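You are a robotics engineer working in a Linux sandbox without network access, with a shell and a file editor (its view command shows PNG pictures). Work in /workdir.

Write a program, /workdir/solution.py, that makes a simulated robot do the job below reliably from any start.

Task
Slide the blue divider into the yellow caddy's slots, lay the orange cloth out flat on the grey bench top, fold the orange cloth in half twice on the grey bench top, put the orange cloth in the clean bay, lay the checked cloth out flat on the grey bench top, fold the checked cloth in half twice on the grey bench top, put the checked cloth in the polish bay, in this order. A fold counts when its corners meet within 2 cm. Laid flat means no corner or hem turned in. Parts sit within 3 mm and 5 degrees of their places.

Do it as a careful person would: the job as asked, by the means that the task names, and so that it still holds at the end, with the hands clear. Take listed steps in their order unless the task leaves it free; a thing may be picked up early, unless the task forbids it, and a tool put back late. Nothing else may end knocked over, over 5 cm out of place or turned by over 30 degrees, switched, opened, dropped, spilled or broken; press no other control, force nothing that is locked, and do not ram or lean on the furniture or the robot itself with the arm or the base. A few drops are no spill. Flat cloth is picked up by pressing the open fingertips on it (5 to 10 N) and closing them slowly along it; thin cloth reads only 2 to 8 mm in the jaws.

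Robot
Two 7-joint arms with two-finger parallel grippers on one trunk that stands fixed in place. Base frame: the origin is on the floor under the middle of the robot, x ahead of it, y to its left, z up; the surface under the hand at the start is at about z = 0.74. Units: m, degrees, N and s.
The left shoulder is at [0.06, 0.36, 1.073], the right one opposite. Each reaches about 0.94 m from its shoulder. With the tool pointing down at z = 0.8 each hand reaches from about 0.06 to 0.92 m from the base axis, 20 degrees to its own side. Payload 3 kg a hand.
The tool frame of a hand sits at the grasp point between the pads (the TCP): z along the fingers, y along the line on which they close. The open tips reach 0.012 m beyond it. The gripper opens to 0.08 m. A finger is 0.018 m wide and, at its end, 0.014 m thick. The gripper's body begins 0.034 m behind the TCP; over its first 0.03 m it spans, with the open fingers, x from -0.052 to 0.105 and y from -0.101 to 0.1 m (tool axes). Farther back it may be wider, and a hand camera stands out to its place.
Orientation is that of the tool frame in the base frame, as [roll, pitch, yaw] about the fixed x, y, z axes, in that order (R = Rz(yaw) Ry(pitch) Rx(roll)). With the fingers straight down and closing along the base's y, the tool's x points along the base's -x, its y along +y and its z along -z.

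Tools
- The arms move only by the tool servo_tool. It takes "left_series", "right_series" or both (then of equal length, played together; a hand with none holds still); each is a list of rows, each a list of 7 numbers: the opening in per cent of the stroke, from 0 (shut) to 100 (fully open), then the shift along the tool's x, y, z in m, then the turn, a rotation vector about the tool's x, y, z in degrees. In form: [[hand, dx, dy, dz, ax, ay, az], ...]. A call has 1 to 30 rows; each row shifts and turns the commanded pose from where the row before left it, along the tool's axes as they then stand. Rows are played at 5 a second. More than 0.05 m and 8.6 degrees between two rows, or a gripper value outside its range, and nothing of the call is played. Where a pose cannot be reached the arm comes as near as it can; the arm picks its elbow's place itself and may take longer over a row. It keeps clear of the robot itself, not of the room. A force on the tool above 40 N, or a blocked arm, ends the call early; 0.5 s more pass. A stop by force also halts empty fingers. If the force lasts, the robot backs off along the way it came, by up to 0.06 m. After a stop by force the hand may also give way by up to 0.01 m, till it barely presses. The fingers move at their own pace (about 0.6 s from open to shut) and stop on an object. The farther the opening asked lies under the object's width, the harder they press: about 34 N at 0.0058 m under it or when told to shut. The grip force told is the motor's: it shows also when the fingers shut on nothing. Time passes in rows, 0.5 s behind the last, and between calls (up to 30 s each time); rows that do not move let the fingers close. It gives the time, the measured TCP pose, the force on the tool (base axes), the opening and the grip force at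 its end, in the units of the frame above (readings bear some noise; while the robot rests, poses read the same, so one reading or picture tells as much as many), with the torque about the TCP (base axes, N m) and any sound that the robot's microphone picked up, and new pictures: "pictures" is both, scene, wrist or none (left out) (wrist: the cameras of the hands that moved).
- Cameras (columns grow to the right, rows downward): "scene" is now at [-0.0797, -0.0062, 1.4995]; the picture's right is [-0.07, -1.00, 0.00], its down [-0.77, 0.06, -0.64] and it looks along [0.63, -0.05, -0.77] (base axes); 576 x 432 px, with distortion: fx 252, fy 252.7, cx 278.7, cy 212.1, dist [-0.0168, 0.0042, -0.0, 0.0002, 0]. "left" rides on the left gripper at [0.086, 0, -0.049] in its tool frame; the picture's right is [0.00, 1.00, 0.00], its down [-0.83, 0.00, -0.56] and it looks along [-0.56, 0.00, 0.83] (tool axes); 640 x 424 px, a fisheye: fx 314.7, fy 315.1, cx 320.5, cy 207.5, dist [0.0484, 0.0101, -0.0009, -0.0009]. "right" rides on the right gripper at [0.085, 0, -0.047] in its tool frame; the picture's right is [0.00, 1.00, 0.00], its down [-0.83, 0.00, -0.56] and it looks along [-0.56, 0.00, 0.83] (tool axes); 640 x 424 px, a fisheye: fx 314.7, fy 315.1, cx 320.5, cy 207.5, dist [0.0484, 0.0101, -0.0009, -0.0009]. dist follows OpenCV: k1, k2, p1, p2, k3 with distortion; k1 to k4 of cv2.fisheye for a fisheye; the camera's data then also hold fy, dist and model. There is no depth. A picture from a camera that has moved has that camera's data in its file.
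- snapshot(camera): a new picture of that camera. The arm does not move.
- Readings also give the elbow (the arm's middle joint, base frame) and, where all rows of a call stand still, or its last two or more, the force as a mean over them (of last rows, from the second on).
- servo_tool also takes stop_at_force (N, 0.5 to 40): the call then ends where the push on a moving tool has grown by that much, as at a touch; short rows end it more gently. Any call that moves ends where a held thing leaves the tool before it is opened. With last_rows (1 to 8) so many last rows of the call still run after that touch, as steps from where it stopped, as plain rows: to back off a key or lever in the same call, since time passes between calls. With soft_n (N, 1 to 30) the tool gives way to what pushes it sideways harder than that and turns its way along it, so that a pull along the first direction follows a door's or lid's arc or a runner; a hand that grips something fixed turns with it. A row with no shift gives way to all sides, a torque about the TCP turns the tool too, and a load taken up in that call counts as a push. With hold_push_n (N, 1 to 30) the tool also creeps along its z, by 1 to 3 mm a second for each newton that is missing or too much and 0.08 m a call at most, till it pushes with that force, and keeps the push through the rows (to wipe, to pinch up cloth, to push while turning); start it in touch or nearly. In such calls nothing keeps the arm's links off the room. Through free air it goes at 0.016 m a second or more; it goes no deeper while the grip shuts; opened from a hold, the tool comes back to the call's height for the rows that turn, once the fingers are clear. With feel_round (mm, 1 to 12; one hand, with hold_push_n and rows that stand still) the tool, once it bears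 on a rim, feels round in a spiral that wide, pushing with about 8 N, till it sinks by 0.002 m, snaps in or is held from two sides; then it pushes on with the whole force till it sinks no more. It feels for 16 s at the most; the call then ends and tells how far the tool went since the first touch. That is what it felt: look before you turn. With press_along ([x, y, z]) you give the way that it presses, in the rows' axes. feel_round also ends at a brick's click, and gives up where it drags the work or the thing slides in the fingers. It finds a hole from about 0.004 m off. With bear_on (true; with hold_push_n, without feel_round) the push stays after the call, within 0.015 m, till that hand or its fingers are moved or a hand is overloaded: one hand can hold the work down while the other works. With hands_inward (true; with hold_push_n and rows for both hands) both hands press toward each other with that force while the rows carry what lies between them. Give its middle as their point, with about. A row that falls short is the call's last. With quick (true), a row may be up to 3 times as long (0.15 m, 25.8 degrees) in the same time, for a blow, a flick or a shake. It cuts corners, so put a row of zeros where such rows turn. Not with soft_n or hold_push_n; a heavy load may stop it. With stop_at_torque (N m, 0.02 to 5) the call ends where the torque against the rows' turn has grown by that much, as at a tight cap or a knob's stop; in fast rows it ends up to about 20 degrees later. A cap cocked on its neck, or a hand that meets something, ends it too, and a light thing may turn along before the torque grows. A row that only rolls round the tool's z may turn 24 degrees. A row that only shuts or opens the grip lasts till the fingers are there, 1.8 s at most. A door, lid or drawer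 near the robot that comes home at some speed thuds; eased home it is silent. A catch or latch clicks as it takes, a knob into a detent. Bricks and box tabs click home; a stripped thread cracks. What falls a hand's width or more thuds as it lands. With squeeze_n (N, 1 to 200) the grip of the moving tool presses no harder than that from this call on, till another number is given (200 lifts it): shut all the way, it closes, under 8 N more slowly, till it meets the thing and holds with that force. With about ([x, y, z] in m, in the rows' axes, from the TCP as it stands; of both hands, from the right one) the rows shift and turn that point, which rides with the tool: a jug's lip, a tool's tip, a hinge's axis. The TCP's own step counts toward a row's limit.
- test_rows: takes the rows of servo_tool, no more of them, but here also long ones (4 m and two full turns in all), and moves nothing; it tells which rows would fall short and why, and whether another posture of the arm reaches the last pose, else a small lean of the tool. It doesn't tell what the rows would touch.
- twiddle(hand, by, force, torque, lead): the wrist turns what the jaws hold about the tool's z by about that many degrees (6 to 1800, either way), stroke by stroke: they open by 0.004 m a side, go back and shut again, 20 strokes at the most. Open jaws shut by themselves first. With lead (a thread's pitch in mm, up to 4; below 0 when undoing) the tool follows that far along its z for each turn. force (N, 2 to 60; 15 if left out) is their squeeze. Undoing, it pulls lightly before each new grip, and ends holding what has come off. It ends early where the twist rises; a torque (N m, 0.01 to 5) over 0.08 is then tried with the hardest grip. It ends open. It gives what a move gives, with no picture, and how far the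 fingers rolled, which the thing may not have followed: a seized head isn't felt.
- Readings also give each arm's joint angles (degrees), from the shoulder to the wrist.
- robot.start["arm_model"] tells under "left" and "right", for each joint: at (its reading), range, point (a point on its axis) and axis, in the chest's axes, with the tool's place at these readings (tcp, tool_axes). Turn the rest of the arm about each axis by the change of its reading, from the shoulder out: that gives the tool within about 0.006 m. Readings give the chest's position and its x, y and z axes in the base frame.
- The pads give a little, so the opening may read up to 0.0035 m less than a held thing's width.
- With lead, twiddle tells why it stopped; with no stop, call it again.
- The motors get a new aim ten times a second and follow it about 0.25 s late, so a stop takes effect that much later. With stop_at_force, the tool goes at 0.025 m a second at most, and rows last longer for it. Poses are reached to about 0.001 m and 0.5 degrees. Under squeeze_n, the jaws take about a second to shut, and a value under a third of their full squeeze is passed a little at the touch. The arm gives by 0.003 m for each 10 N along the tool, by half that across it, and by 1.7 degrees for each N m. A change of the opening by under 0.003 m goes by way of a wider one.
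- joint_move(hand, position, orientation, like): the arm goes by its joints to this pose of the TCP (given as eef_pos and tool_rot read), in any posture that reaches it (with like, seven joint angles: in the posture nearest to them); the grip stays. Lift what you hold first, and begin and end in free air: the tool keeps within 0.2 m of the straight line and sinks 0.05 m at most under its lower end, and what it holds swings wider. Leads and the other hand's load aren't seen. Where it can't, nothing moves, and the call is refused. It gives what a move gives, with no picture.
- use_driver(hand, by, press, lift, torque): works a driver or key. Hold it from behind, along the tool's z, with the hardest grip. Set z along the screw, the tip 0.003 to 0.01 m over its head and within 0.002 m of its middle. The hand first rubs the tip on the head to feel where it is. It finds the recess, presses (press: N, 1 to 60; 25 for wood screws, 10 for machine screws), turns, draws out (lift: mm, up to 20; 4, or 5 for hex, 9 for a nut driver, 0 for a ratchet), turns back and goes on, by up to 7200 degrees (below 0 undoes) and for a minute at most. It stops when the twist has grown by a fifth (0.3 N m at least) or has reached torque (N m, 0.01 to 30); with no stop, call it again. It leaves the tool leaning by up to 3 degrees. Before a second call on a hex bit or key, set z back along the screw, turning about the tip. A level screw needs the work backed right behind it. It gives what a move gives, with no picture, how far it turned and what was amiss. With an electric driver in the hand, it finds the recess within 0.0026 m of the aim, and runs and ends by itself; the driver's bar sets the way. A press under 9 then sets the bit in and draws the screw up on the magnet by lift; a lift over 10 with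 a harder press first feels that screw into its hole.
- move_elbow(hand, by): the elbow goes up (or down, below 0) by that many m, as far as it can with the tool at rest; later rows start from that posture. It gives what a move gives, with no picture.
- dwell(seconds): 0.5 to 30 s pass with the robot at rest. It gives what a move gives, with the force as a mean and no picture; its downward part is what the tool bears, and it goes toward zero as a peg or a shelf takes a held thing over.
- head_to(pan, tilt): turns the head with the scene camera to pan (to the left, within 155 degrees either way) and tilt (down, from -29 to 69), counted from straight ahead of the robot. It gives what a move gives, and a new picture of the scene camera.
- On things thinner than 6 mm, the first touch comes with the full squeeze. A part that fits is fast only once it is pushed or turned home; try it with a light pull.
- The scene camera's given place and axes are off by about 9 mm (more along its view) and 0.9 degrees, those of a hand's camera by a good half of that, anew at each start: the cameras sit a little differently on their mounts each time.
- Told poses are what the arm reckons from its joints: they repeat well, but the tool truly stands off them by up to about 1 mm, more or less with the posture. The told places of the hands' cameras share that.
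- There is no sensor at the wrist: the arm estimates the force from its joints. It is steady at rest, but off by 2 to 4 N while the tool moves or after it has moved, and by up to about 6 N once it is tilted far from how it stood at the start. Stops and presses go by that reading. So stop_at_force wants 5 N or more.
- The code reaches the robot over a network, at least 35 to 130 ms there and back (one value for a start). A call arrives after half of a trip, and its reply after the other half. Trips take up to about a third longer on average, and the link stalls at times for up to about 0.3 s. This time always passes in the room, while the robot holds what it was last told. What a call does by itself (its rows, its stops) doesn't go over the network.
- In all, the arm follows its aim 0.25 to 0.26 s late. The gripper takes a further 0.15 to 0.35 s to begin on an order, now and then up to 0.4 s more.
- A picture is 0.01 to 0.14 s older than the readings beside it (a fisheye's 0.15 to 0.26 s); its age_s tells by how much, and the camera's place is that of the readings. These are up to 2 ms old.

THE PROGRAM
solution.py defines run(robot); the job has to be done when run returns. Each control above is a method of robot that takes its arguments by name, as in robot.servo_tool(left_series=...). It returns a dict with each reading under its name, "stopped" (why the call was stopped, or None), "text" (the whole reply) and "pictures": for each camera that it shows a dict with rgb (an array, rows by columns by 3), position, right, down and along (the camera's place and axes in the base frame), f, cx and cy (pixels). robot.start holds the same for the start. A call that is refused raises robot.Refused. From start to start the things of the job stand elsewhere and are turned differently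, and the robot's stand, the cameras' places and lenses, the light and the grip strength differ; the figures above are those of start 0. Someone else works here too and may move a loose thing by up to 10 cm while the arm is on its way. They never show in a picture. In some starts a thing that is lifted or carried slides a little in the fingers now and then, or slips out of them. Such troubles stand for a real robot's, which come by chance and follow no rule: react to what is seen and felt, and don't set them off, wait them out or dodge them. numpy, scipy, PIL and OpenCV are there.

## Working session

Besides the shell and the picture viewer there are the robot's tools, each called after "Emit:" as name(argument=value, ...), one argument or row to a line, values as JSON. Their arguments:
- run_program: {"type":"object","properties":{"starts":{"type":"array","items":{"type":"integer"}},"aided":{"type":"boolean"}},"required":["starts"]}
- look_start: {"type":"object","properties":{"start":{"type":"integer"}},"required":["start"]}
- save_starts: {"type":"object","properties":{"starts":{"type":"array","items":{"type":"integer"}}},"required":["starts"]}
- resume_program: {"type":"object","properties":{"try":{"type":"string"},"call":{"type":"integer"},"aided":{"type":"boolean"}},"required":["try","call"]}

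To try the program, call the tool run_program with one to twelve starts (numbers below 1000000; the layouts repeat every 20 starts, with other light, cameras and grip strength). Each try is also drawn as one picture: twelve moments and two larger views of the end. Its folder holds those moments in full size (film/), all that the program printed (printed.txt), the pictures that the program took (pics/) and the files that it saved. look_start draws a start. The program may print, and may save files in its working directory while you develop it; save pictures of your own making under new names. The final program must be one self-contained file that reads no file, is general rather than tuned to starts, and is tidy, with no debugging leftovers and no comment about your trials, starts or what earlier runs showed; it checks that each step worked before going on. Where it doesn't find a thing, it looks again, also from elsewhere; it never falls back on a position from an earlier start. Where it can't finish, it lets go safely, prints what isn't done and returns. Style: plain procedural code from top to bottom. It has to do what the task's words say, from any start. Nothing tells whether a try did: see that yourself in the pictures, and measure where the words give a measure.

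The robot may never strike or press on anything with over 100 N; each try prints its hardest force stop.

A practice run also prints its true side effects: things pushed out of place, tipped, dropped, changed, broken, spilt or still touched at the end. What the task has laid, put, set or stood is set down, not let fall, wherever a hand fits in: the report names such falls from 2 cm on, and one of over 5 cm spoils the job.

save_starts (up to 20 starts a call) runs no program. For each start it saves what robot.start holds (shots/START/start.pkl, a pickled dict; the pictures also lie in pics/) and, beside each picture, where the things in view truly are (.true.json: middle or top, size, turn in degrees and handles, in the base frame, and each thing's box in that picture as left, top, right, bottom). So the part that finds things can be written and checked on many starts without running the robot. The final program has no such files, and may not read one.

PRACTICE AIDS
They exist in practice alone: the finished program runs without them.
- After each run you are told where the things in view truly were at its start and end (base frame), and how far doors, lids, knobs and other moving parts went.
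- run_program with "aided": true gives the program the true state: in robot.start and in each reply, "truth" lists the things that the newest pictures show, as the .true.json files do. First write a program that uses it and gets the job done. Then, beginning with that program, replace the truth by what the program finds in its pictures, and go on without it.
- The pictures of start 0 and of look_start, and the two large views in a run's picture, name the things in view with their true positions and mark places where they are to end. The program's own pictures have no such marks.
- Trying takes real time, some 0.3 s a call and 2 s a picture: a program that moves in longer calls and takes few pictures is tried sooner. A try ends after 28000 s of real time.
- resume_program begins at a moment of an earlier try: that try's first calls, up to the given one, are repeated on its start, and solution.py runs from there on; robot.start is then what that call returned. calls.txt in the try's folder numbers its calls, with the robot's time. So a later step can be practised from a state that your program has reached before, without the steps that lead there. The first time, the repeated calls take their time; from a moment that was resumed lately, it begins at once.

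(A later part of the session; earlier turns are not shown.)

```bash
cd /workdir && cat src/50_handling.py
```

```text
# ---------------------------------------------------------------- handling cloth
# A hold is (place, heading, lean); holds come in a dict by hand.

def lane():
    """The y along which the left hand lays cloth down, clear of the caddy."""
    return W["caddy"][1] - 0.255


def free_at(hand, xy, heading, lean=0.0):
    """Whether the hand reaches the bench there, clear of the wall and the caddy."""
    reach = np.linalg.norm(xy - 0.2 * np.sin(np.radians(lean)) * toward(heading) - SHOULDER[hand])
    if not 0.30 < reach < 0.805 or abs(heading - MID_HEADING[hand]) > 125 or xy[0] < W["front"] + 0.02:
        return False
    body = [[a, b] for a in (-0.112, -0.03, 0.052) for b in (-0.10, -0.05, 0, 0.05, 0.10) if a > -0.1 or abs(b) < 0.06]
    body = xy + np.array(body) @ spin(heading)[:2, :2].T
    return body[:, 1].min() > W["wall"] + 0.015 and (np.abs(by_caddy(body)) - CADDY[:2] / 2).max(1).min() > 0.003


def leans(gap):
    """How far the left and the right hand lean apart to keep their wrists clear, with the fingers this far apart."""
    both = max(0.205 - gap, 0) / 0.2
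    left = max(both / 2, min(both, 0.26))
    return np.degrees(np.arcsin([left, both - left]))


def spot_near(outline, tip, heading=None):
    """The place on the cloth nearest to one of its tips; given a heading, both open fingertips stand on the cloth there."""
    grid = tip + np.mgrid[-0.045:0.046:0.003, -0.045:0.046:0.003].reshape(2, -1).T
    lack = 4 * (0.014 - depth_in(outline, grid)).clip(0)
    for side in () if heading is None else (-90, 90):
        lack += 1.25 * (0.004 - depth_in(outline, grid + (PINCH / 2 + 0.007) * toward(heading + side))).clip(0)
    return grid[np.argmin(np.linalg.norm(grid - tip, axis=1) + lack)]


def pair_holds(a, b):
    """Holds for both hands at these places, the fingers closing across the line between them; None if out of reach."""
    left, right = (a, b) if a[1] > b[1] else (b, a)
    heading, gap = bearing(right - left), np.linalg.norm(right - left)
    if gap < 0.09 or not bearing(left - SHOULDER["left"]) - 118 < heading < bearing(right - SHOULDER["right"]) - 60:
        return None
    holds = {"left": (left, heading, leans(gap)[0]), "right": (right, heading + 180, leans(gap)[1])}
    return holds if all(free_at(hand, *holds[hand]) for hand in HANDS) else None


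def tip_holds(outline, a, b):
    """Holds at two of the outline's tips.

    They lie farther in after a pinch that has missed, and where a fingertip would stand beside the cloth, which bends a corner for good.
    """
    heading, spots = bearing(b - a), []
    pads = np.array([[way * FINGER, side * PINCH] for side in (-0.5, 0.5) for way in (-0.5, 0.5)]) @ spin(heading)[:2, :2].T
    for tip in (a, b):
        spot = spot_near(outline, tip)
        touching = depth_in(outline, spot + pads).reshape(2, 2).max(1).min() > 0.002
        spots.append(spot if touching and not W["missed"] else spot_near(outline, tip, heading))
    return pair_holds(*spots)


def hem_holds(outline, a, b, depth):
    """Holds this far inside the cloth's edge from a to b."""
    along = unit(b - a)
    inward = toward(bearing(along) + 90)
    inward *= np.copysign(depth, inward @ (centre_of(outline) - a))
    spots = [a + FINGER * along + inward, b - FINGER * along + inward]
    return pair_holds(*spots) if depth_in(outline, spots).min() > 0.005 else None


def gap_of(holds):
    return np.linalg.norm(holds["left"][0] - holds["right"][0])


def touch(holds, opening, level=0.0):
    """Sets the open fingertips on the cloth, which lies at this level over the bench. Arms in each other's way lean farther apart."""
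    for hand in holds:
        W["opening"][hand] = opening
    for spare in (0, 3, 6):
        ways = {hand: [above(xy, level + height, heading, min(lean + spare, 20), *roll) for height in (0.07, 0.025, 0.009, 0.004, 0.001)]
                for hand, (xy, heading, lean, *roll) in holds.items()}
        if travel({hand: ways[hand][:2] if hand in ways else resting(hand) for hand in HANDS}, height=0.07 + level):
            move({hand: way[2:] for hand, way in ways.items()}, step=0.009, rest=1)
            say("touch", holds)  #DEV
            return True
        if W["now"]["stopped"]:
            break
    return False


def gather(start, opening, press, pinned=(0.0, 0.0), stride=0.005):
    """Closes the fingers slowly along the cloth, pressing this far below the start. With pinned, the finger on that side stays put."""
    gap = opening
    for _ in range(4):
        gaps = [gap, *np.linspace(gap, 0, int(gap / stride) + 2), 0, 0]
        creep = [np.array([*np.multiply(pinned, opening - g) / 2, -press - 0.0002 * (i % 2), 0, 0, 0]) for i, g in enumerate([gap, *gaps[:-1]])]
        if not play({hand: [p + shift for shift in creep] for hand, p in start.items()}, gaps, True, squeeze_n=30):
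            break
        gap, press = min(gap, max(width(hand) for hand in start)), 0.8 * press
    say("pinch", start)  #DEV


def pinch(holds, opening, press=PRESS, pinned=(0.0, 0.0), level=0.0):
    """Presses the open fingertips on the cloth and closes them. True if each hand has some."""
    if not touch(holds, opening, level):
        return False
    W["trail"] = np.zeros(2)
    gather(poses(holds), opening, press, pinned)
    W["missed"] = not held(holds)
    if W["missed"]:
        let_go(holds)
    return not W["missed"]


def slide(holds, shift, turn=0.0, opening=0.02):
    """Draws the cloth along the bench under the pressing fingertips, and turns it about their middle."""
    if touch(holds, opening):
        down = {hand: raised(pose(hand), -0.7 * PRESS) for hand in holds}
        middle = np.mean([p[:2] for p in down.values()], axis=0)
        move({hand: [np.array([*(middle + t * shift + spin(t * turn)[:2, :2] @ (p[:2] - middle)), p[2], p[3] + t * turn, *p[4:]])
                     for t in np.linspace(-0.06, 1, 18).clip(0) ** 1.7] for hand, p in down.items()}, step=0.03, rest=1, pressing=True)
        say("slid", holds)  #DEV
        move({hand: raised(pose(hand), 0.03) for hand in holds}, step=0.015)


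def abreast(gap, x, y, height, tilt=0.0, heading=-90.0):
    """Poses for both hands side by side, the left one at x, y; with tilt the fingers point toward the robot."""
    return {"left": above([x, y], height, heading, leans(gap)[0], -tilt),
            "right": above([x, y] + gap * toward(heading), height, heading + 180, leans(gap)[1], tilt)}


def carry(gap, course, **options):
    """Takes both hands side by side through a course. True if they still hold the cloth."""
    return move({hand: [abreast(gap, *stop)[hand] for stop in course] for hand in HANDS}, **options) and held(HANDS)


def hoist(starts, *heights):
    """Lifts the hands to these heights over their starts; two hands lean a little apart as they rise."""
    apart = np.array([0, 0, 0, 0, 4 * (len(starts) - 1), 0])
    return move({hand: [raised(p, height) + apart for height in heights] for hand, p in starts.items()}, step=0.025) and held(starts)


def set_down(hands):
    """Brings whatever the hands still hold back over the bench, lowers it and lets go."""
    say("SET DOWN", hands)  #DEV
    if any(held([hand]) for hand in hands):
        inward = max(0.0, W["front"] + 0.25 - min(pose(hand)[0] for hand in hands))
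        upright = {hand: pose(hand) * [1, 1, 1, 1, 1, 0] + [inward, 0, 0.02, 0, 0, 0] for hand in hands}
        move({hand: [p, above(p[:2], 0.03, *p[3:])] for hand, p in upright.items()}, step=0.03)
    let_go(hands)


def draw_in(gap, length, course, away=(0, 0, 0.06)):
    """Lets the held cloth down before the bench's edge and draws it in over that edge, which smooths it."""
    out, y, lean = W["front"] - 0.035, lane(), leans(gap)[0]
    fine = carry(gap, [(out, y, length, 45 - 0.8 * lean), (out, y, 0.045 + 0.0006 * lean, 45 - 0.8 * lean)], rest=1)
    say("out")  #DEV
    if fine and carry(gap, course, step=0.025):
        say("laid")  #DEV
        let_go(HANDS, 0.03, away)
        return True
    set_down(HANDS)
    return False
```

```bash
cd /workdir && cat src/70_fold.py src/90_run.py
```

```text
# ---------------------------------------------------------------- folding and putting away
# A fold is made by lifting the cloth along its middle, so that it hangs in two halves, and laying it down again.

def crease_holds(corners, insets=(0.018, 0.018), beyond=0.0):
    """Holds for both hands near the middles of the left and the right side."""
    left, right = (corners[0] + corners[3]) / 2, (corners[1] + corners[2]) / 2
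    inward, ahead = unit(right - left), beyond * unit(corners[0] - corners[3])
    return pair_holds(left + insets[0] * inward + ahead, right - insets[1] * inward + ahead)


def smooth_out(hands, opening):
    """Lays a ridge that lacks a layer or is crumpled flat again, under the opening fingertips."""
    play({hand: [raised(pose(hand), -0.002 - 0.0002 * (i % 2)) for i in range(10)] for hand in hands}, np.linspace(0.01, opening + 0.014, 10), True)
    move({hand: raised(pose(hand), 0.03) for hand in HANDS}, step=0.01)
    log("RESTORED")  #DEV


def lift_flat(holds):
    """Pinches the flat cloth into a ridge and lifts it by that. True if both hands have it."""
    opening = 0.043 + W["chance"].uniform(-0.001, 0.001)
    if not pinch(holds, opening):
        return False
    cl(W["name"], "gathered", "left")  #DEV
    if not all(0.0015 < width(hand) < 0.0037 for hand in HANDS):
        smooth_out(HANDS, opening)
        return False
    if hoist(poses(HANDS), CLOTH / 2):
        say("hoisted")  #DEV
        return True
    set_down(HANDS)
    return False


def lift_strip(holds):
    """Lifts the halved cloth along its middle. True if both hands have it.

    Pressing on the hems would take the upper one alone. So the right hand pinches the crease and draws it along,
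    till both hems rise in a loop between the left hand's fingers.
    """
    opening = 0.044 + W["chance"].uniform(-0.001, 0.001)
    if not holds or not touch(holds, opening):
        return False
    start, drag = poses(HANDS), np.array([*(0.03 * toward(holds["left"][1])), 0, 0, 0, 0])
    aloft, end = {"left": raised(start["left"], 0.004), "right": raised(start["right"], 0.025)}, {hand: p + drag for hand, p in start.items()}
    move({"left": aloft["left"]})
    gather({"right": start["right"]}, opening, 0.005)
    cl(W["name"], "gathered", "left")  #DEV
    if not 0.0028 < width("right") < 0.0072:
        smooth_out(["right"], opening)
        return False
    move({hand: [p, p + drag] for hand, p in aloft.items()}, step=0.012, rest=1)
    say("dragged"); cl(W["name"], "dragged", "left")  #DEV
    gather({"left": aloft["left"] + drag}, opening, 0.0, stride=0.009)
    cl(W["name"], "closed", "left")  #DEV
    if W.pop("force_restore", 0): W["now"]["left_grip_width"] = 0.01  #DEV
    if not 0.0029 < width("left") < 0.0056:
        move(end, step=0.012)
        smooth_out(HANDS, opening)
        return False
    if held(HANDS) and hoist(end, 0.06, CLOTH / 2):
        say("hoisted"); cl(W["name"], "hang", "left")  #DEV
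        return True
    set_down(HANDS)
    return False


def folded(outline, size, ahead, slack, rounding):
    """The cloth's corners, if it lies as a rectangle of this size, larger by the slack at most and no more rounded than this."""
    if outline is None:
        return None
    corners, blunt, stray = measure(outline, size, ahead)
    excess = sides_of(corners) - np.tile(size[::-1], 2)
    fine = (excess < np.tile(slack[::-1], 2)).all() and excess.min() > -0.016 and blunt < rounding and stray < 0.011
    log("FOLDED", fine, "blunt %.0f stray %.0f" % (1000 * blunt, 1000 * stray), "quad", np.round(1000 * sides_of(corners)), "PAIRS", pairs(W["name"]))  #DEV
    return corners if fine else None


def as_strip(name):
    return folded(look_at(name), np.array([CLOTH, CLOTH / 2]), 35, [0.014, 0.006], 0.013)


def as_square(name):
    return folded(look_at(name), np.full(2, CLOTH / 2), 0, [0.0088, 0.014], 0.0093)


def fold_first(name, corners):
    """Halves the flat cloth and leaves it aslant, so that both hands reach across it. Gives its corners."""
    holds = crease_holds(corners, beyond=0.002)
    if not holds or not lift_flat(holds):
        return None
    gap, course = gap_of(holds), []
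    pivot = np.array([max(W["front"] + 0.10, 0.435), lane() - gap - 0.02])
    for turn, height in ((0, 0.025), (18, 0.015), (36, 0.012), (55, 0.01)):
        spot = pivot + (gap + 0.02) * toward(90 - turn)
        too_far = max(0.0, np.linalg.norm(spot - SHOULDER["left"]) - 0.785)
        course.append((*spot, height, -np.degrees(too_far / 0.2), -90 - turn))
    W["seen"][name] = pivot + [0.08, 0.13]
    return as_strip(name) if draw_in(gap, CLOTH / 2, course) else None


def fold_second(name, corners):
    """Halves the cloth again, across its first crease. Gives its corners: the hems lie left and near."""
    for _ in range(4):
        holds = crease_holds(corners, (0.024, 0.01))
        if lift_strip(holds):
            W["seen"][name] = np.array([0.49, lane() - gap_of(holds) / 2])
            laid = draw_in(gap_of(holds), CLOTH / 2, [(0.46, lane(), 0.04, 33), (0.53, lane(), 0.028, 33)], (0.05, 0, 0.04))
            return as_square(name) if laid else None
        corners = as_strip(name)
        if corners is None:
            return None
    return None


def take_folded(corners):
    """Takes the folded cloth by its last crease, with the left hand. True if that has all layers.

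    Pressing on that crease would ruck the upper layer. So the right hand stands up the corner in which
    all layers are joined, and the left hand closes round the raised crease.
    """
    inward = unit(corners[3] - corners[1])
    heading, spot = bearing(inward) - 90, corners[1] + 0.011 * inward
    clasp = np.array([*(spot + 0.107 * inward + 0.047 * toward(heading)), BENCH + 0.069, heading - 180, 45, 0])
    if not (free_at("right", spot, heading) and free_at("left", clasp[:2], *clasp[3:5])):
        log("NOT FREE", spot, clasp)  #DEV
        return False
    if not pinch({"right": (spot, heading, 0.0, 1.5)}, 0.044, 0.003, inward):
        return False
    peel = [above(spot + way * inward, height, heading, lean) for way, height, lean in ((0.022, 0.004, 0), (0.047, 0.06, 6), (0.107, 0.10, 12))]
    if move({"right": peel[1:]}, step=0.02, rest=1) and held(["right"]):
        for deeper in (0.0, 0.009):
            before, round_it = (clasp + [*(by * tool_axes(clasp)[:, 2]), 0, 0, 0] for by in (-0.06, deeper))
            W["opening"]["left"] = 0.06
            if travel({"left": before}, height=0.08) and move({"left": round_it}, step=0.015, rest=1):
                gather({"left": round_it}, 0.06, 0.0, stride=0.01)
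                cl(W["name"], "edge", "left")  #DEV
                if 0.003 < width("left") < 0.008:
                    let_go(["right"], away=(*(-0.02 * toward(heading)), 0.07))
                    return travel({"right": resting("right")})
                grip(["left"], 0.06)
        travel({"left": resting("left")})
        move({"right": peel[1::-1]}, step=0.02)
    let_go(["right"])
    return False


def lay_in_bay(middle):
    """Draws the cloth that the left hand holds in over the caddy's rim, which keeps its layers together, and lets go.

    It comes to lie the other way up, so that the layers creep back by what they crept when it was laid on the bench.
    """
    sense, length, start = np.sign(middle), 0.113, pose("left")

    def over(across, height):
        return above(in_caddy(middle + sense * 0.004, sense * across), height, W["caddy"][2] - 180 * (middle > 0), -4)

    lift, radius = [above(start[:2], length + spare, start[3]) for spare in (0.03, 0.10)], length - 0.035
    if move({"left": [*lift, over(-0.16, length + 0.10), over(-0.16, CADDY[2] + radius)]}, step=0.03, rest=2) and held(["left"]):
        say("over bay", ["left"]); cl(W["name"], "hang", "left")  #DEV
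        arc = [over(-0.098 + radius * np.sin(a), CADDY[2] + radius * np.cos(a)) for a in (0, 0.4, 0.8, 1.2)]
        move({"left": [*arc, over(length - 0.10, 0.045), over(length - 0.072, 0.016)]}, step=0.015)
        say("in bay", ["left"])  #DEV
        let_go(["left"], away=(0, 0, 0.10))
        return True
    bring_out()
    return False


def stowed(name, bay):
    """Looks whether the cloth lies folded, wholly inside its bay."""
    W["seen"][name] = in_caddy(W["bay"][bay])
    picture = view_from("left", lens_at(*W["seen"][name], 1.05, -90))
    find_caddy(picture)
    outline, _ = cloth_in(picture, name, 0.011)
    cl(name, "stowed")  #DEV
    if outline is None:
        return False
    points = by_caddy(outline) - [W["bay"][bay], 0]
    sides = np.array(cv2.minAreaRect(points.astype(np.float32))[1])
    log("STOWED", np.round(1000 * sides), "out", np.round(1000 * np.abs(points).max(0)), "area %.2f" % (4 * area_of(outline) / CLOTH ** 2), "PAIRS", pairs(name))  #DEV
    return np.abs(points).max() < 0.103 and sides.max() < 0.152 and area_of(outline) > 0.7 * (CLOTH / 2) ** 2


def stow(name, bay, corners):
    """Puts the folded cloth into its bay. True if it lies well there."""
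    find_caddy(view_from("left", lens_at(*in_caddy(0), 1.15, -90)))
    for _ in range(3):
        if take_folded(corners):
            return lay_in_bay(W["bay"][bay]) and stowed(name, bay)
        corners = as_square(name)
        if corners is None:
            break
    return False


def unfold(name):
    """Opens a badly folded cloth by the hem of its top layer, which a light pinch takes alone."""
    outline = look_at(name)
    if outline is None or centre_of(outline)[1] > W["caddy"][1] - 0.13:
        return
    log("unfold %.2f" % (area_of(outline) / CLOTH ** 2))  #DEV
    if area_of(outline) < 0.42 * CLOTH ** 2:
        corners = rectangle_around(outline, np.full(2, CLOTH / 2))
        if not lay_afresh(name, outline, corners[2], corners[3]):
            draw_out(name, outline, own_corners(outline, corners)[3:])
    elif area_of(outline) < 0.62 * CLOTH ** 2:
        tips = own_corners(outline, rectangle_around(outline, np.array([CLOTH, CLOTH / 2]), 35))
        lay_afresh(name, outline, tips[3], tips[0], 0.055)


def put_away(name, bay):
    """Lays the cloth flat, folds it twice and stows it; after a step that fails it begins afresh."""
    W["name"] = name  #DEV
    corners = lay_flat(name)
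    while corners is not None:
        for fold in (fold_first, fold_second):
            log(fold.__name__.upper(), name, corners is not None)  #DEV
            corners = None if corners is None else fold(name, corners)
        if corners is not None and stow(name, bay, corners):
            return True
        unfold(name)
        corners = lay_flat(name)
    return False

# ---------------------------------------------------------------- the job

def work():
    """Does the steps in their order. Gives what is left undone, if anything."""
    if not survey():
        return "everything: the caddy was not found"
    if not fit_divider():
        return "the divider and both cloths"
    say("DIVIDER DONE")  #DEV
    W["name"] = "checked"  #DEV
    clear_away("checked")
    if not put_away("orange", "clean"):
        return "the orange cloth and the checked cloth"
    say("ORANGE DONE")  #DEV
    if not put_away("checked", "polish"):
        return "the checked cloth"
    say("CHECKED DONE")  #DEV
    return None


def run(robot):
    robot = Spy(robot)  #DEV
    W.update(robot=robot, now=robot.start, sunk={}, seen={}, missed=False, trail=np.zeros(2), opening=dict.fromkeys(HANDS, STROKE),
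             chance=np.random.default_rng(0), mount={camera: np.zeros(6) for camera in ("scene", *HANDS)}, divider=(np.zeros(3), np.eye(3)))
    undone = work()
    if "caddy" in W:
        travel({hand: raised(resting(hand), 0.08) for hand in HANDS})
    print("Not done: " + undone if undone else "Done.")
```

```bash
cd /workdir && cat src/10_motion.py; cat src/40_cloth.py
```

```text
import cv2
import numpy as np
from scipy.optimize import least_squares
from scipy.spatial.transform import Rotation

# Measures of the bench, the parts and the hands (m).
BENCH = 0.74
FLOOR = BENCH + 0.004
CADDY = np.array([0.3793, 0.1995, 0.054])
LABEL = np.array([0.0402, 0.12, 0.0])
BAY = 0.095
DIVIDER = np.array([0.189, 0.004, 0.067])
OFF_MIDDLE = 0.022
CLOTH = 0.274
TIP = 0.012
FINGER = 0.018
STROKE = 0.08
PRESS = 0.0022
PINCH = 0.04
LENS = np.array([0.086, 0.0, -0.049])
SHOULDER = {"left": np.array([0.06, 0.36]), "right": np.array([0.06, -0.36])}
MID_HEADING = {"left": -55.0, "right": 55.0}
HANDS = ("left", "right")

# Steps that fail are tried again until the robot's clock shows this many seconds.
PATIENCE = 3600

# What is known of the robot and the room during a run.
W = {}


# ---------------------------------------------------------------- moving
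# A pose is [x, y, z, heading, lean, roll]. With no lean or roll the fingers point
# down, close across the heading, and the hand's camera looks along the heading.

def unit(v):
    return v / np.linalg.norm(v)


def bearing(v):
    return np.degrees(np.arctan2(v[1], v[0]))


def toward(heading):
    return np.array([np.cos(np.radians(heading)), np.sin(np.radians(heading))])


def wrap(angle, middle, span=360.0):
    return (angle - middle + span / 2) % span - span / 2 + middle


def spin(heading):
    return Rotation.from_euler("z", heading, degrees=True).as_matrix()


def tool_axes(p):
    return Rotation.from_euler("ZYX", [p[3], -p[4], p[5]], degrees=True).as_matrix() * [-1, 1, -1]


def pose(hand):
    axes = Rotation.from_euler("xyz", W["now"][hand + "_tool_rot"], degrees=True).as_matrix()
    heading, pitch, roll = Rotation.from_matrix(axes * [-1, 1, -1]).as_euler("ZYX", degrees=True)
    return np.array([*W["now"][hand + "_eef_pos"], wrap(heading, MID_HEADING[hand]), -pitch, roll])


def poses(hands):
    return {hand: pose(hand) for hand in hands}


def above(xy, height, heading, lean=0.0, roll=0.0):
    """The pose with the fingertips this high over the bench."""
    under = TIP * np.cos(np.radians(lean)) + FINGER / 2 * abs(np.sin(np.radians(lean)))
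    return np.array([xy[0], xy[1], BENCH + under + height, heading, lean, roll])


def lens_at(x, y, z, heading, lean=-24.0):
    """The pose that brings the hand's camera to this place."""
    p = np.array([x, y, z, heading, lean, 0.0])
    p[:3] -= tool_axes(p) @ LENS
    return p


def raised(p, by):
    return p + [0, 0, by, 0, 0, 0]


def play(paths, openings=None, pressing=False, **options):
    """Plays up to 30 poses a hand, one to a row. With no openings for the rows, those in W["opening"] hold.

    A pressing hand stays above its last pose, and its next rows count from that pose.
    """
    for hand, path in paths.items():
        last, rows = raised(pose(hand), -W["sunk"].pop(hand, 0.0)), []
        for i, p in enumerate(path):
            if openings is not None:
                W["opening"][hand] = float(openings[i])
            axes = tool_axes(last)
            turn = Rotation.from_matrix(axes.T @ tool_axes(p)).as_rotvec(degrees=True)
            rows.append([100 * W["opening"][hand] / STROKE, *(axes.T @ (p[:3] - last[:3])).tolist(), *turn.tolist()])
            last = p
        options[hand + "_series"] = rows
    W["now"] = W["robot"].servo_tool(**options)
    if pressing and not W["now"]["stopped"]:
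        W["sunk"].update({hand: np.clip(pose(hand)[2] - path[-1][2], 0, 0.008) for hand, path in paths.items()})
    return W["now"]["stopped"]


def move(ways, step=0.042, rest=0, **options):
    """Takes each hand through its poses, the hands in step. True if all arrive."""
    ways = {hand: np.atleast_2d(way) for hand, way in ways.items()}
    paths = {hand: [pose(hand)] for hand in ways}
    for i in range(max(len(way) for way in ways.values())):
        legs = {hand: way[min(i, len(way) - 1)] - paths[hand][-1] for hand, way in ways.items()}
        count = max(max(np.linalg.norm(d[:3]) / step, np.abs(d[3:]).sum() / 8.4) for d in legs.values())
        count = max(1, int(np.ceil(count)))
        for hand, d in legs.items():
            paths[hand] += [paths[hand][-1] + d * (k + 1) / count for k in range(count)]
    paths = {hand: path[1:] + path[-1:] * rest for hand, path in paths.items()}
    lead = next(iter(paths))
    while paths[lead]:
        part = {hand: path[:30] for hand, path in paths.items()}
        stopped, done = play(part, **options), 30
        off = [np.abs(pose(hand) - path[-1]) for hand, path in part.items()]
        if stopped and "left the tool" in stopped and held(ways):
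            # A thick pinch of cloth has only settled in the fingers.
            done = max(1, np.argmin([np.abs(p - pose(lead))[:3].sum() for p in part[lead]]))
        elif stopped or max(max(d[:3].max() / 0.008, d[3:].max() / 4) for d in off) > 1:
            if not (stopped and "as much as" in stopped): log("   SHORT", np.round(off, 3).tolist(), W["now"]["text"].split("\n")[-1][:250])  #DEV
            return False
        paths = {hand: path[done:] for hand, path in paths.items()}
    return True


def grip(hands, opening, rows=1, **options):
    """Sets the opening of these hands, which stand still."""
    for hand in hands:
        W["opening"][hand] = opening
    return play({hand: [pose(hand)] * rows for hand in hands}, **options)


def width(hand):
    return W["now"][hand + "_grip_width"]


def held(hands):
    return all(0.0012 < width(hand) < 0.02 for hand in hands)


def let_go(hands, opening=0.035, away=(0, 0, 0.06)):
    grip(hands, opening)
    move({hand: pose(hand) + [*away, 0, 0, 0] for hand in hands}, step=0.025)


def straighten(hand):
    """Swings the elbow back over the line from the shoulder to the hand, away from the wall."""
    p, q = pose(hand), W["now"][hand + "_joint angles"]
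    aim, mirror = bearing(p[:2] - SHOULDER[hand]), -1 if hand == "left" else 1
    like = [mirror * aim, q[1], 0.0, q[3], 0.0, q[5], mirror * (aim - p[3])]
    log("   straighten", hand, q)  #DEV
    try:
        W["now"] = W["robot"].joint_move(hand=hand, position=p[:3].tolist(), orientation=W["now"][hand + "_tool_rot"], like=[float(a) for a in like])
    except W["robot"].Refused:
        log("   REFUSED")  #DEV
        pass


def travel(goals, height=0.10, **options):
    """Brings free hands to their goals, the fingertips at least this high on the way."""
    ways, level = {}, BENCH + TIP + height
    for hand, goal in goals.items():
        if abs(W["now"][hand + "_joint angles"][2]) > {"left": 45, "right": 18}[hand]:
            move({hand: raised(pose(hand), max(0, level - pose(hand)[2]))})
            straighten(hand)
        way = np.atleast_2d(goal)
        start = pose(hand)
        ways[hand] = [raised(start, max(0, level - start[2])), raised(way[0], max(0, level - way[0][2])), *way]
    return move(ways, **options)


def resting(hand):
    """Where a hand waits, out of the other's way."""
    y = W["caddy"][1]
    return above([0.52, y - 0.04], 0.16, -90) if hand == "left" else above([0.60, y - 0.56], 0.20, 80)


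# ---------------------------------------------------------------- cloths in pictures

def cloth_in(picture, name, height=0.003):
    """The cloth's outline at this height over the bench, as points 4 mm apart, and whether all of it shows."""
    cell, x0, y0 = 0.002, W["front"] - 0.06, W["wall"] + 0.004
    view, clear = top_view(picture, (x0, x0 + 0.74), (y0, W["caddy"][1] + 0.35), BENCH + height, cell)
    tone = cv2.GaussianBlur(balanced(view), (0, 0), 0.6)
    red, green, blue = np.moveaxis(tone / (tone.mean(2, keepdims=True) + 0.03), 2, 0)
    if name == "orange":
        mask = (red - green > 0.42) & (green > 0.9 * blue) & (green < 0.66 * red)
    else:
        squares = clear & (green - red > 0.10) & (green - blue > 0.06)
        foreign = grown((red - blue > 0.27) | (green - blue > 0.45) | (blue - green > 0.2), 1)
        mask = (green - blue > 0.045) & grown(squares, 16) & ~foreign
    mask = cv2.morphologyEx((mask & clear).astype(np.uint8), cv2.MORPH_OPEN, np.ones((3, 3), np.uint8))
    parts = blobs(mask, 600)
    if not parts:
        return None, False
    part = filled(parts[0])
    rim = rim_of(part)[:, ::-1] * cell + [x0, y0]
    rim = np.mean([np.roll(rim, k, 0) for k in (-1, 0, 1)], axis=0)
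    way = np.concatenate([[0], np.cumsum(np.linalg.norm(np.diff(rim, axis=0), axis=1))])
    even = np.arange(0, way[-1], 0.004)
    return np.column_stack([np.interp(even, way, rim[:, k]) for k in (0, 1)]), not (grown(part, 3) & ~clear).any()


def area_of(outline):
    return cv2.contourArea(outline.astype(np.float32))


def centre_of(outline):
    m = cv2.moments(outline.astype(np.float32))
    return np.array([m["m10"], m["m01"]]) / m["m00"]


def depth_in(outline, points):
    """How far each point lies inside the outline."""
    ring = outline.astype(np.float32)
    return np.array([cv2.pointPolygonTest(ring, (float(x), float(y)), True) for x, y in points])


def look_at(name):
    """The cloth's outline, seen from above by the right hand; None if it is nowhere to be seen."""
    middle = np.array([W["front"] + 0.22, W["caddy"][1] - 0.37])
    places = [middle + d for d in ([0, 0], [0.15, -0.25], [0.15, 0.15], [-0.05, 0.28])]
    spot, outline = W["seen"].get(name, middle), None
    for _ in range(6):
        spot, last = np.clip(spot, [0.46, W["wall"] + 0.16], [0.66, W["caddy"][1] - 0.25]), outline
        picture = view_from("right", lens_at(*spot, 1.21, 90))
        W["picture"] = picture  #DEV
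        outline, whole = cloth_in(picture, name)
        if outline is not None:
            W["seen"][name] = spot = (outline.min(0) + outline.max(0)) / 2
        elif places:
            spot = places.pop(0)
        if whole or (outline is None and not places) or (outline is not None and last is not None):
            break
    snapshot_log(name, outline)  #DEV
    return outline


def rectangle_around(outline, size, ahead=0.0):
    """The corners of the rectangle of this size whose sides run along most of the outline.

    Seen roughly along the heading ahead, they come as far left, far right, near right, near left; size is (along, across).
    """
    best = (-np.inf, None)
    for heading in ahead + np.arange(-45, 45, 1.0):
        axes = spin(heading)[:2, :2]
        points = outline @ axes
        low, high = np.percentile(points, [3, 97], axis=0)
        options = np.array([low + size / 2, (low + high) / 2, high - size / 2])
        for middle in ([a, b] for a in options[:, 0] for b in options[:, 1]):
            outside = (np.abs(points - middle) - size / 2).max(1)
            score = np.exp(-(outside / 0.006) ** 2).sum() - (outside > 0.012).sum()
            if score > best[0]:
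                best = (score, (middle + np.array([[1, 1], [1, -1], [-1, -1], [-1, 1]]) * size / 2) @ axes.T)
    return best[1]


def trued(outline, corners):
    """The corners at which the outline's sides meet, each side taken as a straight line near the rectangle's."""
    lines = []
    for a, b in zip(corners, np.roll(corners, -1, 0)):
        p, q = (np.median(nearest(outline, a + np.linspace(*part, 15)[:, None] * (b - a)), axis=0) for part in ((0.08, 0.45), (0.55, 0.92)))
        lines.append(np.cross([*p, 1], [*q, 1]))
    meets = np.cross(np.roll(lines, 1, 0), lines)
    return np.clip(meets[:, :2] / (meets[:, 2:] + 1e-12), corners - 0.1, corners + 0.1)


def nearest(outline, points):
    return outline[np.linalg.norm(outline[None] - points[:, None], axis=2).argmin(1)]


def own_corners(outline, corners):
    """The outline's points that stand out farthest toward the rectangle's corners."""
    outward = corners - corners.mean(0)
    return outline[(outward @ outline.T).argmax(1)]


def sides_of(corners):
    return np.linalg.norm(np.roll(corners, -1, 0) - corners, axis=1)


def measure(outline, size, ahead=0.0):
    """Takes the outline as a four-sided shape of about this size.

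    Gives its corners, how far the outline stays from the worst of them, and how far it strays from the sides.
    """
    corners = trued(outline, rectangle_around(outline, size, ahead))
    sides = np.vstack([a + np.linspace(0.1, 0.9, 17)[:, None] * (b - a) for a, b in zip(corners, np.roll(corners, -1, 0))])
    blunt, inside = (np.linalg.norm(nearest(outline, points) - points, axis=1).max() for points in (corners, sides))
    return corners, blunt, max(inside, -depth_in(corners, outline).min())


def tips_of(outline):
    """The places of the outline's tips in it, each with a score for being a corner of the cloth.

    What hung lowest is a corner, and what was held seldom is, so it counts where a tip lies along the trail of the last laying.
    """
    before, after = np.roll(outline, 4, 0) - outline, np.roll(outline, -4, 0) - outline
    angle = np.abs(wrap(bearing(before.T) - bearing(after.T), 0))
    hull = cv2.convexHull(outline.astype(np.float32))[:, 0]
    sharpest = angle <= np.min([np.roll(angle, k) for k in range(-4, 5)], axis=0)
    tips = []
    for i in np.flatnonzero(sharpest & (angle < 150) & (depth_in(hull, outline) < 0.008)):
        score = 1.7 * np.clip((128 - angle[i]) / 20, 0, 1)
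        if W["trail"].any():
            way = (outline - outline[i]) @ W["trail"]
            score += 0.5 * max(0, 1 - way.max() / 0.10) - 1.4 * max(0, 1 + way.min() / 0.04)
        tips.append((i, score))
    return tips


def hems_of(outline, doubt):
    """Pairs of tips that may be the ends of one hem, the likeliest first; with doubt, chance has a part in their scores.

    A hem runs along the outline for about its own length and has the cloth on one side.
    """
    tips, hems = tips_of(outline), []
    for k, (i, first) in enumerate(tips):
        for j, second in tips[:k]:
            a, b, along = outline[i], outline[j], 0.004 * min(i - j, len(outline) + j - i)
            beside = (outline - a) @ toward(bearing(b - a) + 90)
            less, more = sorted((beside.max(), -beside.min()))
            if 0.135 < np.linalg.norm(a - b) < CLOTH + 0.025:
                hems.append((first + second - 22 * abs(along - CLOTH) + 9 * more - 14 * less + doubt * W["chance"].normal(), a, b))
    return sorted(hems, key=lambda hem: -hem[0])
```

```bash
cd /workdir && cat dev/t_first.py; cat dev/t_line.py; cat dev/fake4.py; cat dev/fake5.py
```

```text
import sys,re,glob,json,pickle,os,numpy as np,cv2
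os.chdir('/tmp'); G={}; exec(open('/workdir/solution.py').read(),G)
T=[]
for a in sys.argv[2:]:
    st,k=a.split(':'); d=pickle.load(open('/workdir/runs/%s_start%s/top%02d.pkl'%(sys.argv[1],st,int(k)),'rb'))
    G['W'].update(d['W']); o=d['outline']; c=(o.min(0)+o.max(0))/2; cell=0.0008
    x0,y0=c-0.14
    v,_=G['top_view'](d['W']['picture'],(x0,x0+0.28),(y0,y0+0.28),0.743,cell)
    v=np.clip(G['balanced'](v)*130,0,255).astype(np.uint8)[:,:,::-1].copy()
    px=lambda p:(int((p[1]-y0)/cell),int((p[0]-x0)/cell))
    for p in o: cv2.circle(v,px(p),0,(255,255,0),-1)
    for p in d['truth']['own_corners']: cv2.circle(v,px(p),3,(0,255,255),1)
    L=open('/workdir/runs/%s_start%s/log.txt'%(sys.argv[1],st)).read().split('\n')
    i=[j for j,l in enumerate(L) if l.startswith('look%02d'%int(k))][0]
    t=[l for l in L[i:] if l.startswith('touch')][0]; pl=[l for l in L[i:] if l.startswith('pinch')][0]
    P=[np.array(json.loads(p))[:2] for p in re.findall(r'[LR] (\[.*?\]) F',t)]
    if len(P)==2:
        u=(P[1]-P[0])/np.linalg.norm(P[1]-P[0]); n=np.array([-u[1],u[0]])
        for p in P:
            for s in (-1,1):
                cv2.polylines(v,[np.array([px(p+s*n*a+u*b) for a,b in ((0.02,-0.009),(0.034,-0.009),(0.034,0.009),(0.02,0.009))])],True,(0,0,255),1)
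            cv2.circle(v,px(p),2,(0,0,255),-1)
    v=v[::-1,::-1][:350,:350].copy(); v=cv2.resize(v,(350,350))
    cv2.putText(v,'%s/%s '%(st,k)+'/'.join(re.findall(r' w([\d.]+)',pl)),(5,20),0,0.6,(255,255,255),2); T.append(v)
while len(T)%4: T.append(T[0]*0)
cv2.imwrite('/workdir/view/m.png',np.vstack([np.hstack(T[i:i+4]) for i in range(0,len(T),4)]))
# one-line timeline per try
import sys,re,glob
for f in sorted(glob.glob('/workdir/runs/%s_start*/log.txt'%sys.argv[1]),key=lambda f:int(re.search(r'start(\d+)',f).group(1))):
    if len(sys.argv)>2 and re.search(r'start(\d+)',f).group(1) not in sys.argv[2].split(','): continue
    s=''; look=0; t=0
    for l in open(f):
        m=re.search(r' t=(\d+)',l); t=int(m.group(1)) if m else t
        if l.startswith('look'): look=int(re.match(r'look(\d+)',l).group(1))
        elif l.startswith('state'): s+=' %d:%s'%(look,re.search(r'share (\S+)',l).group(1).lstrip('0'))
        elif re.match(r'hem \d|turn \d',l): s+=l[0].upper()+l.split()[1]
        elif l.startswith('slide'): s+='S'
        elif l.startswith('shove'): s+='V'
        elif l.startswith('pair'): s+='P'+('f' if 'True' in l else '')
        elif l.startswith('unfold'): s+=' U'+l.split()[1][1:]
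        elif l.startswith('dragged'): s+='d'
        elif l.startswith('draw'): s+='D'
        elif l.startswith('fetch'): s+=' FETCH'
        elif l.startswith('pinch'): s+='[%s]'%'/'.join('%.0f'%float(x) if not 2.5<float(x)<5.5 else x for x in re.findall(r' w([\d.]+)',l))
        elif l.startswith('SET DOWN'): s+='!'
        elif l.startswith('RESTORED'): s+='R'
        elif 'STOP call' in l: s+='*' if 'limit' in l else '^'
        elif 'SHORT' in l: s+='~'
        elif l.startswith('FOLD_') and 'True' in l: s+=' <F%d'%(1 if 'FIRST' in l else 2)
        elif l.startswith('FOLDED'):
            p=re.search(r'PAIRS \[(.*)\]',l); p=[int(float(x)) for x in p.group(1).split()] if p else [0]*6
            s+=' %d:%s%d>'%(look,'ok' if 'True' in l else 'BAD',p[1] if p[5]>200 else p[5])
        elif l.startswith('STOWED'):
            p=re.search(r'PAIRS \[(.*)\]',l); s+=' STOWED%s'%(int(float(p.group(1).split()[-1])) if p else '')
        elif 'DONE' in l: s+=' ##%s %d##'%(l.split()[0],t)
    print(re.search(r'start(\d+)',f).group(1),s,'t=%d'%t,'\n')
import sys,os,pickle,glob,json,cv2
os.chdir('/tmp'); G={}; exec(compile(open('/workdir/solution.py').read(),'solution.py','exec'),G)
import numpy as np; from scipy.spatial.transform import Rotation as R
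src=open('/workdir/dev/fake.py').read()
start=pickle.load(open('/workdir/shots/0/start.pkl','rb'))
exec(src[src.index('class Robot'):src.index('rb=Robot()')].replace('max(0.003,','max(0.0035,'))
L=lambda r,k: pickle.load(open('/workdir/runs/%s/top%02d.pkl'%(r,k),'rb'))
seq=[L('012_start0',k) for k in (1,3,7,8,9,10,11,12)]+[L('029_start0',1),L('033_start0',1)]*2+[L('012_start0',12),L('029_start0',1),L('033_start0',1)]
if len(sys.argv)>1: seq=[L('012_start'+sys.argv[1],k) for k in range(2,16)]
rb=Robot(); W=G['W']
def survey(): W.update({k:seq[0]['W'][k] for k in ('front','wall','caddy','mount')},bay=dict(clean=.095,polish=-.095)); return True
G['survey']=survey; G['fit_divider']=lambda:True; old=G['look_at']; G['log']=print; G['clear_away']=lambda n:None
def look_at(name):
    D=seq.pop(0) if seq else sys.exit('ran out of looks'); rb.pic=D['W']['picture']; rb.truth=[D['truth']]; return old(name)
G['look_at']=look_at
G['run'](rb)
# dry run on the recorded looks of a run: fake5.py RUN_startN lo hi
import sys,os,pickle,glob,json,cv2
os.chdir('/tmp'); G={}; exec(compile(open('/workdir/solution.py').read(),'solution.py','exec'),G)
import numpy as np; from scipy.spatial.transform import Rotation as R
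src=open('/workdir/dev/fake.py').read()
start=pickle.load(open('/workdir/shots/0/start.pkl','rb'))
exec(src[src.index('class Robot'):src.index('rb=Robot()')].replace('max(0.003,','max(0.0035,'))
seq=[pickle.load(open('/workdir/runs/%s/top%02d.pkl'%(sys.argv[1],k),'rb')) for k in range(int(sys.argv[2]),int(sys.argv[3])+1)]
rb=Robot(); W=G['W']
def survey(): W.update({k:seq[0]['W'][k] for k in ('front','wall','caddy','mount')},bay=dict(clean=.095,polish=-.095)); return True
G['survey']=survey; G['fit_divider']=lambda:True; old=G['look_at']; G['log']=print; G['clear_away']=lambda n:None
def look_at(name):
    D=seq.pop(0) if seq else sys.exit('ran out of looks'); rb.pic=D['W']['picture']; rb.truth=[D['truth']]; return old(D['name'])
G['look_at']=look_at
G['run'](rb)
```

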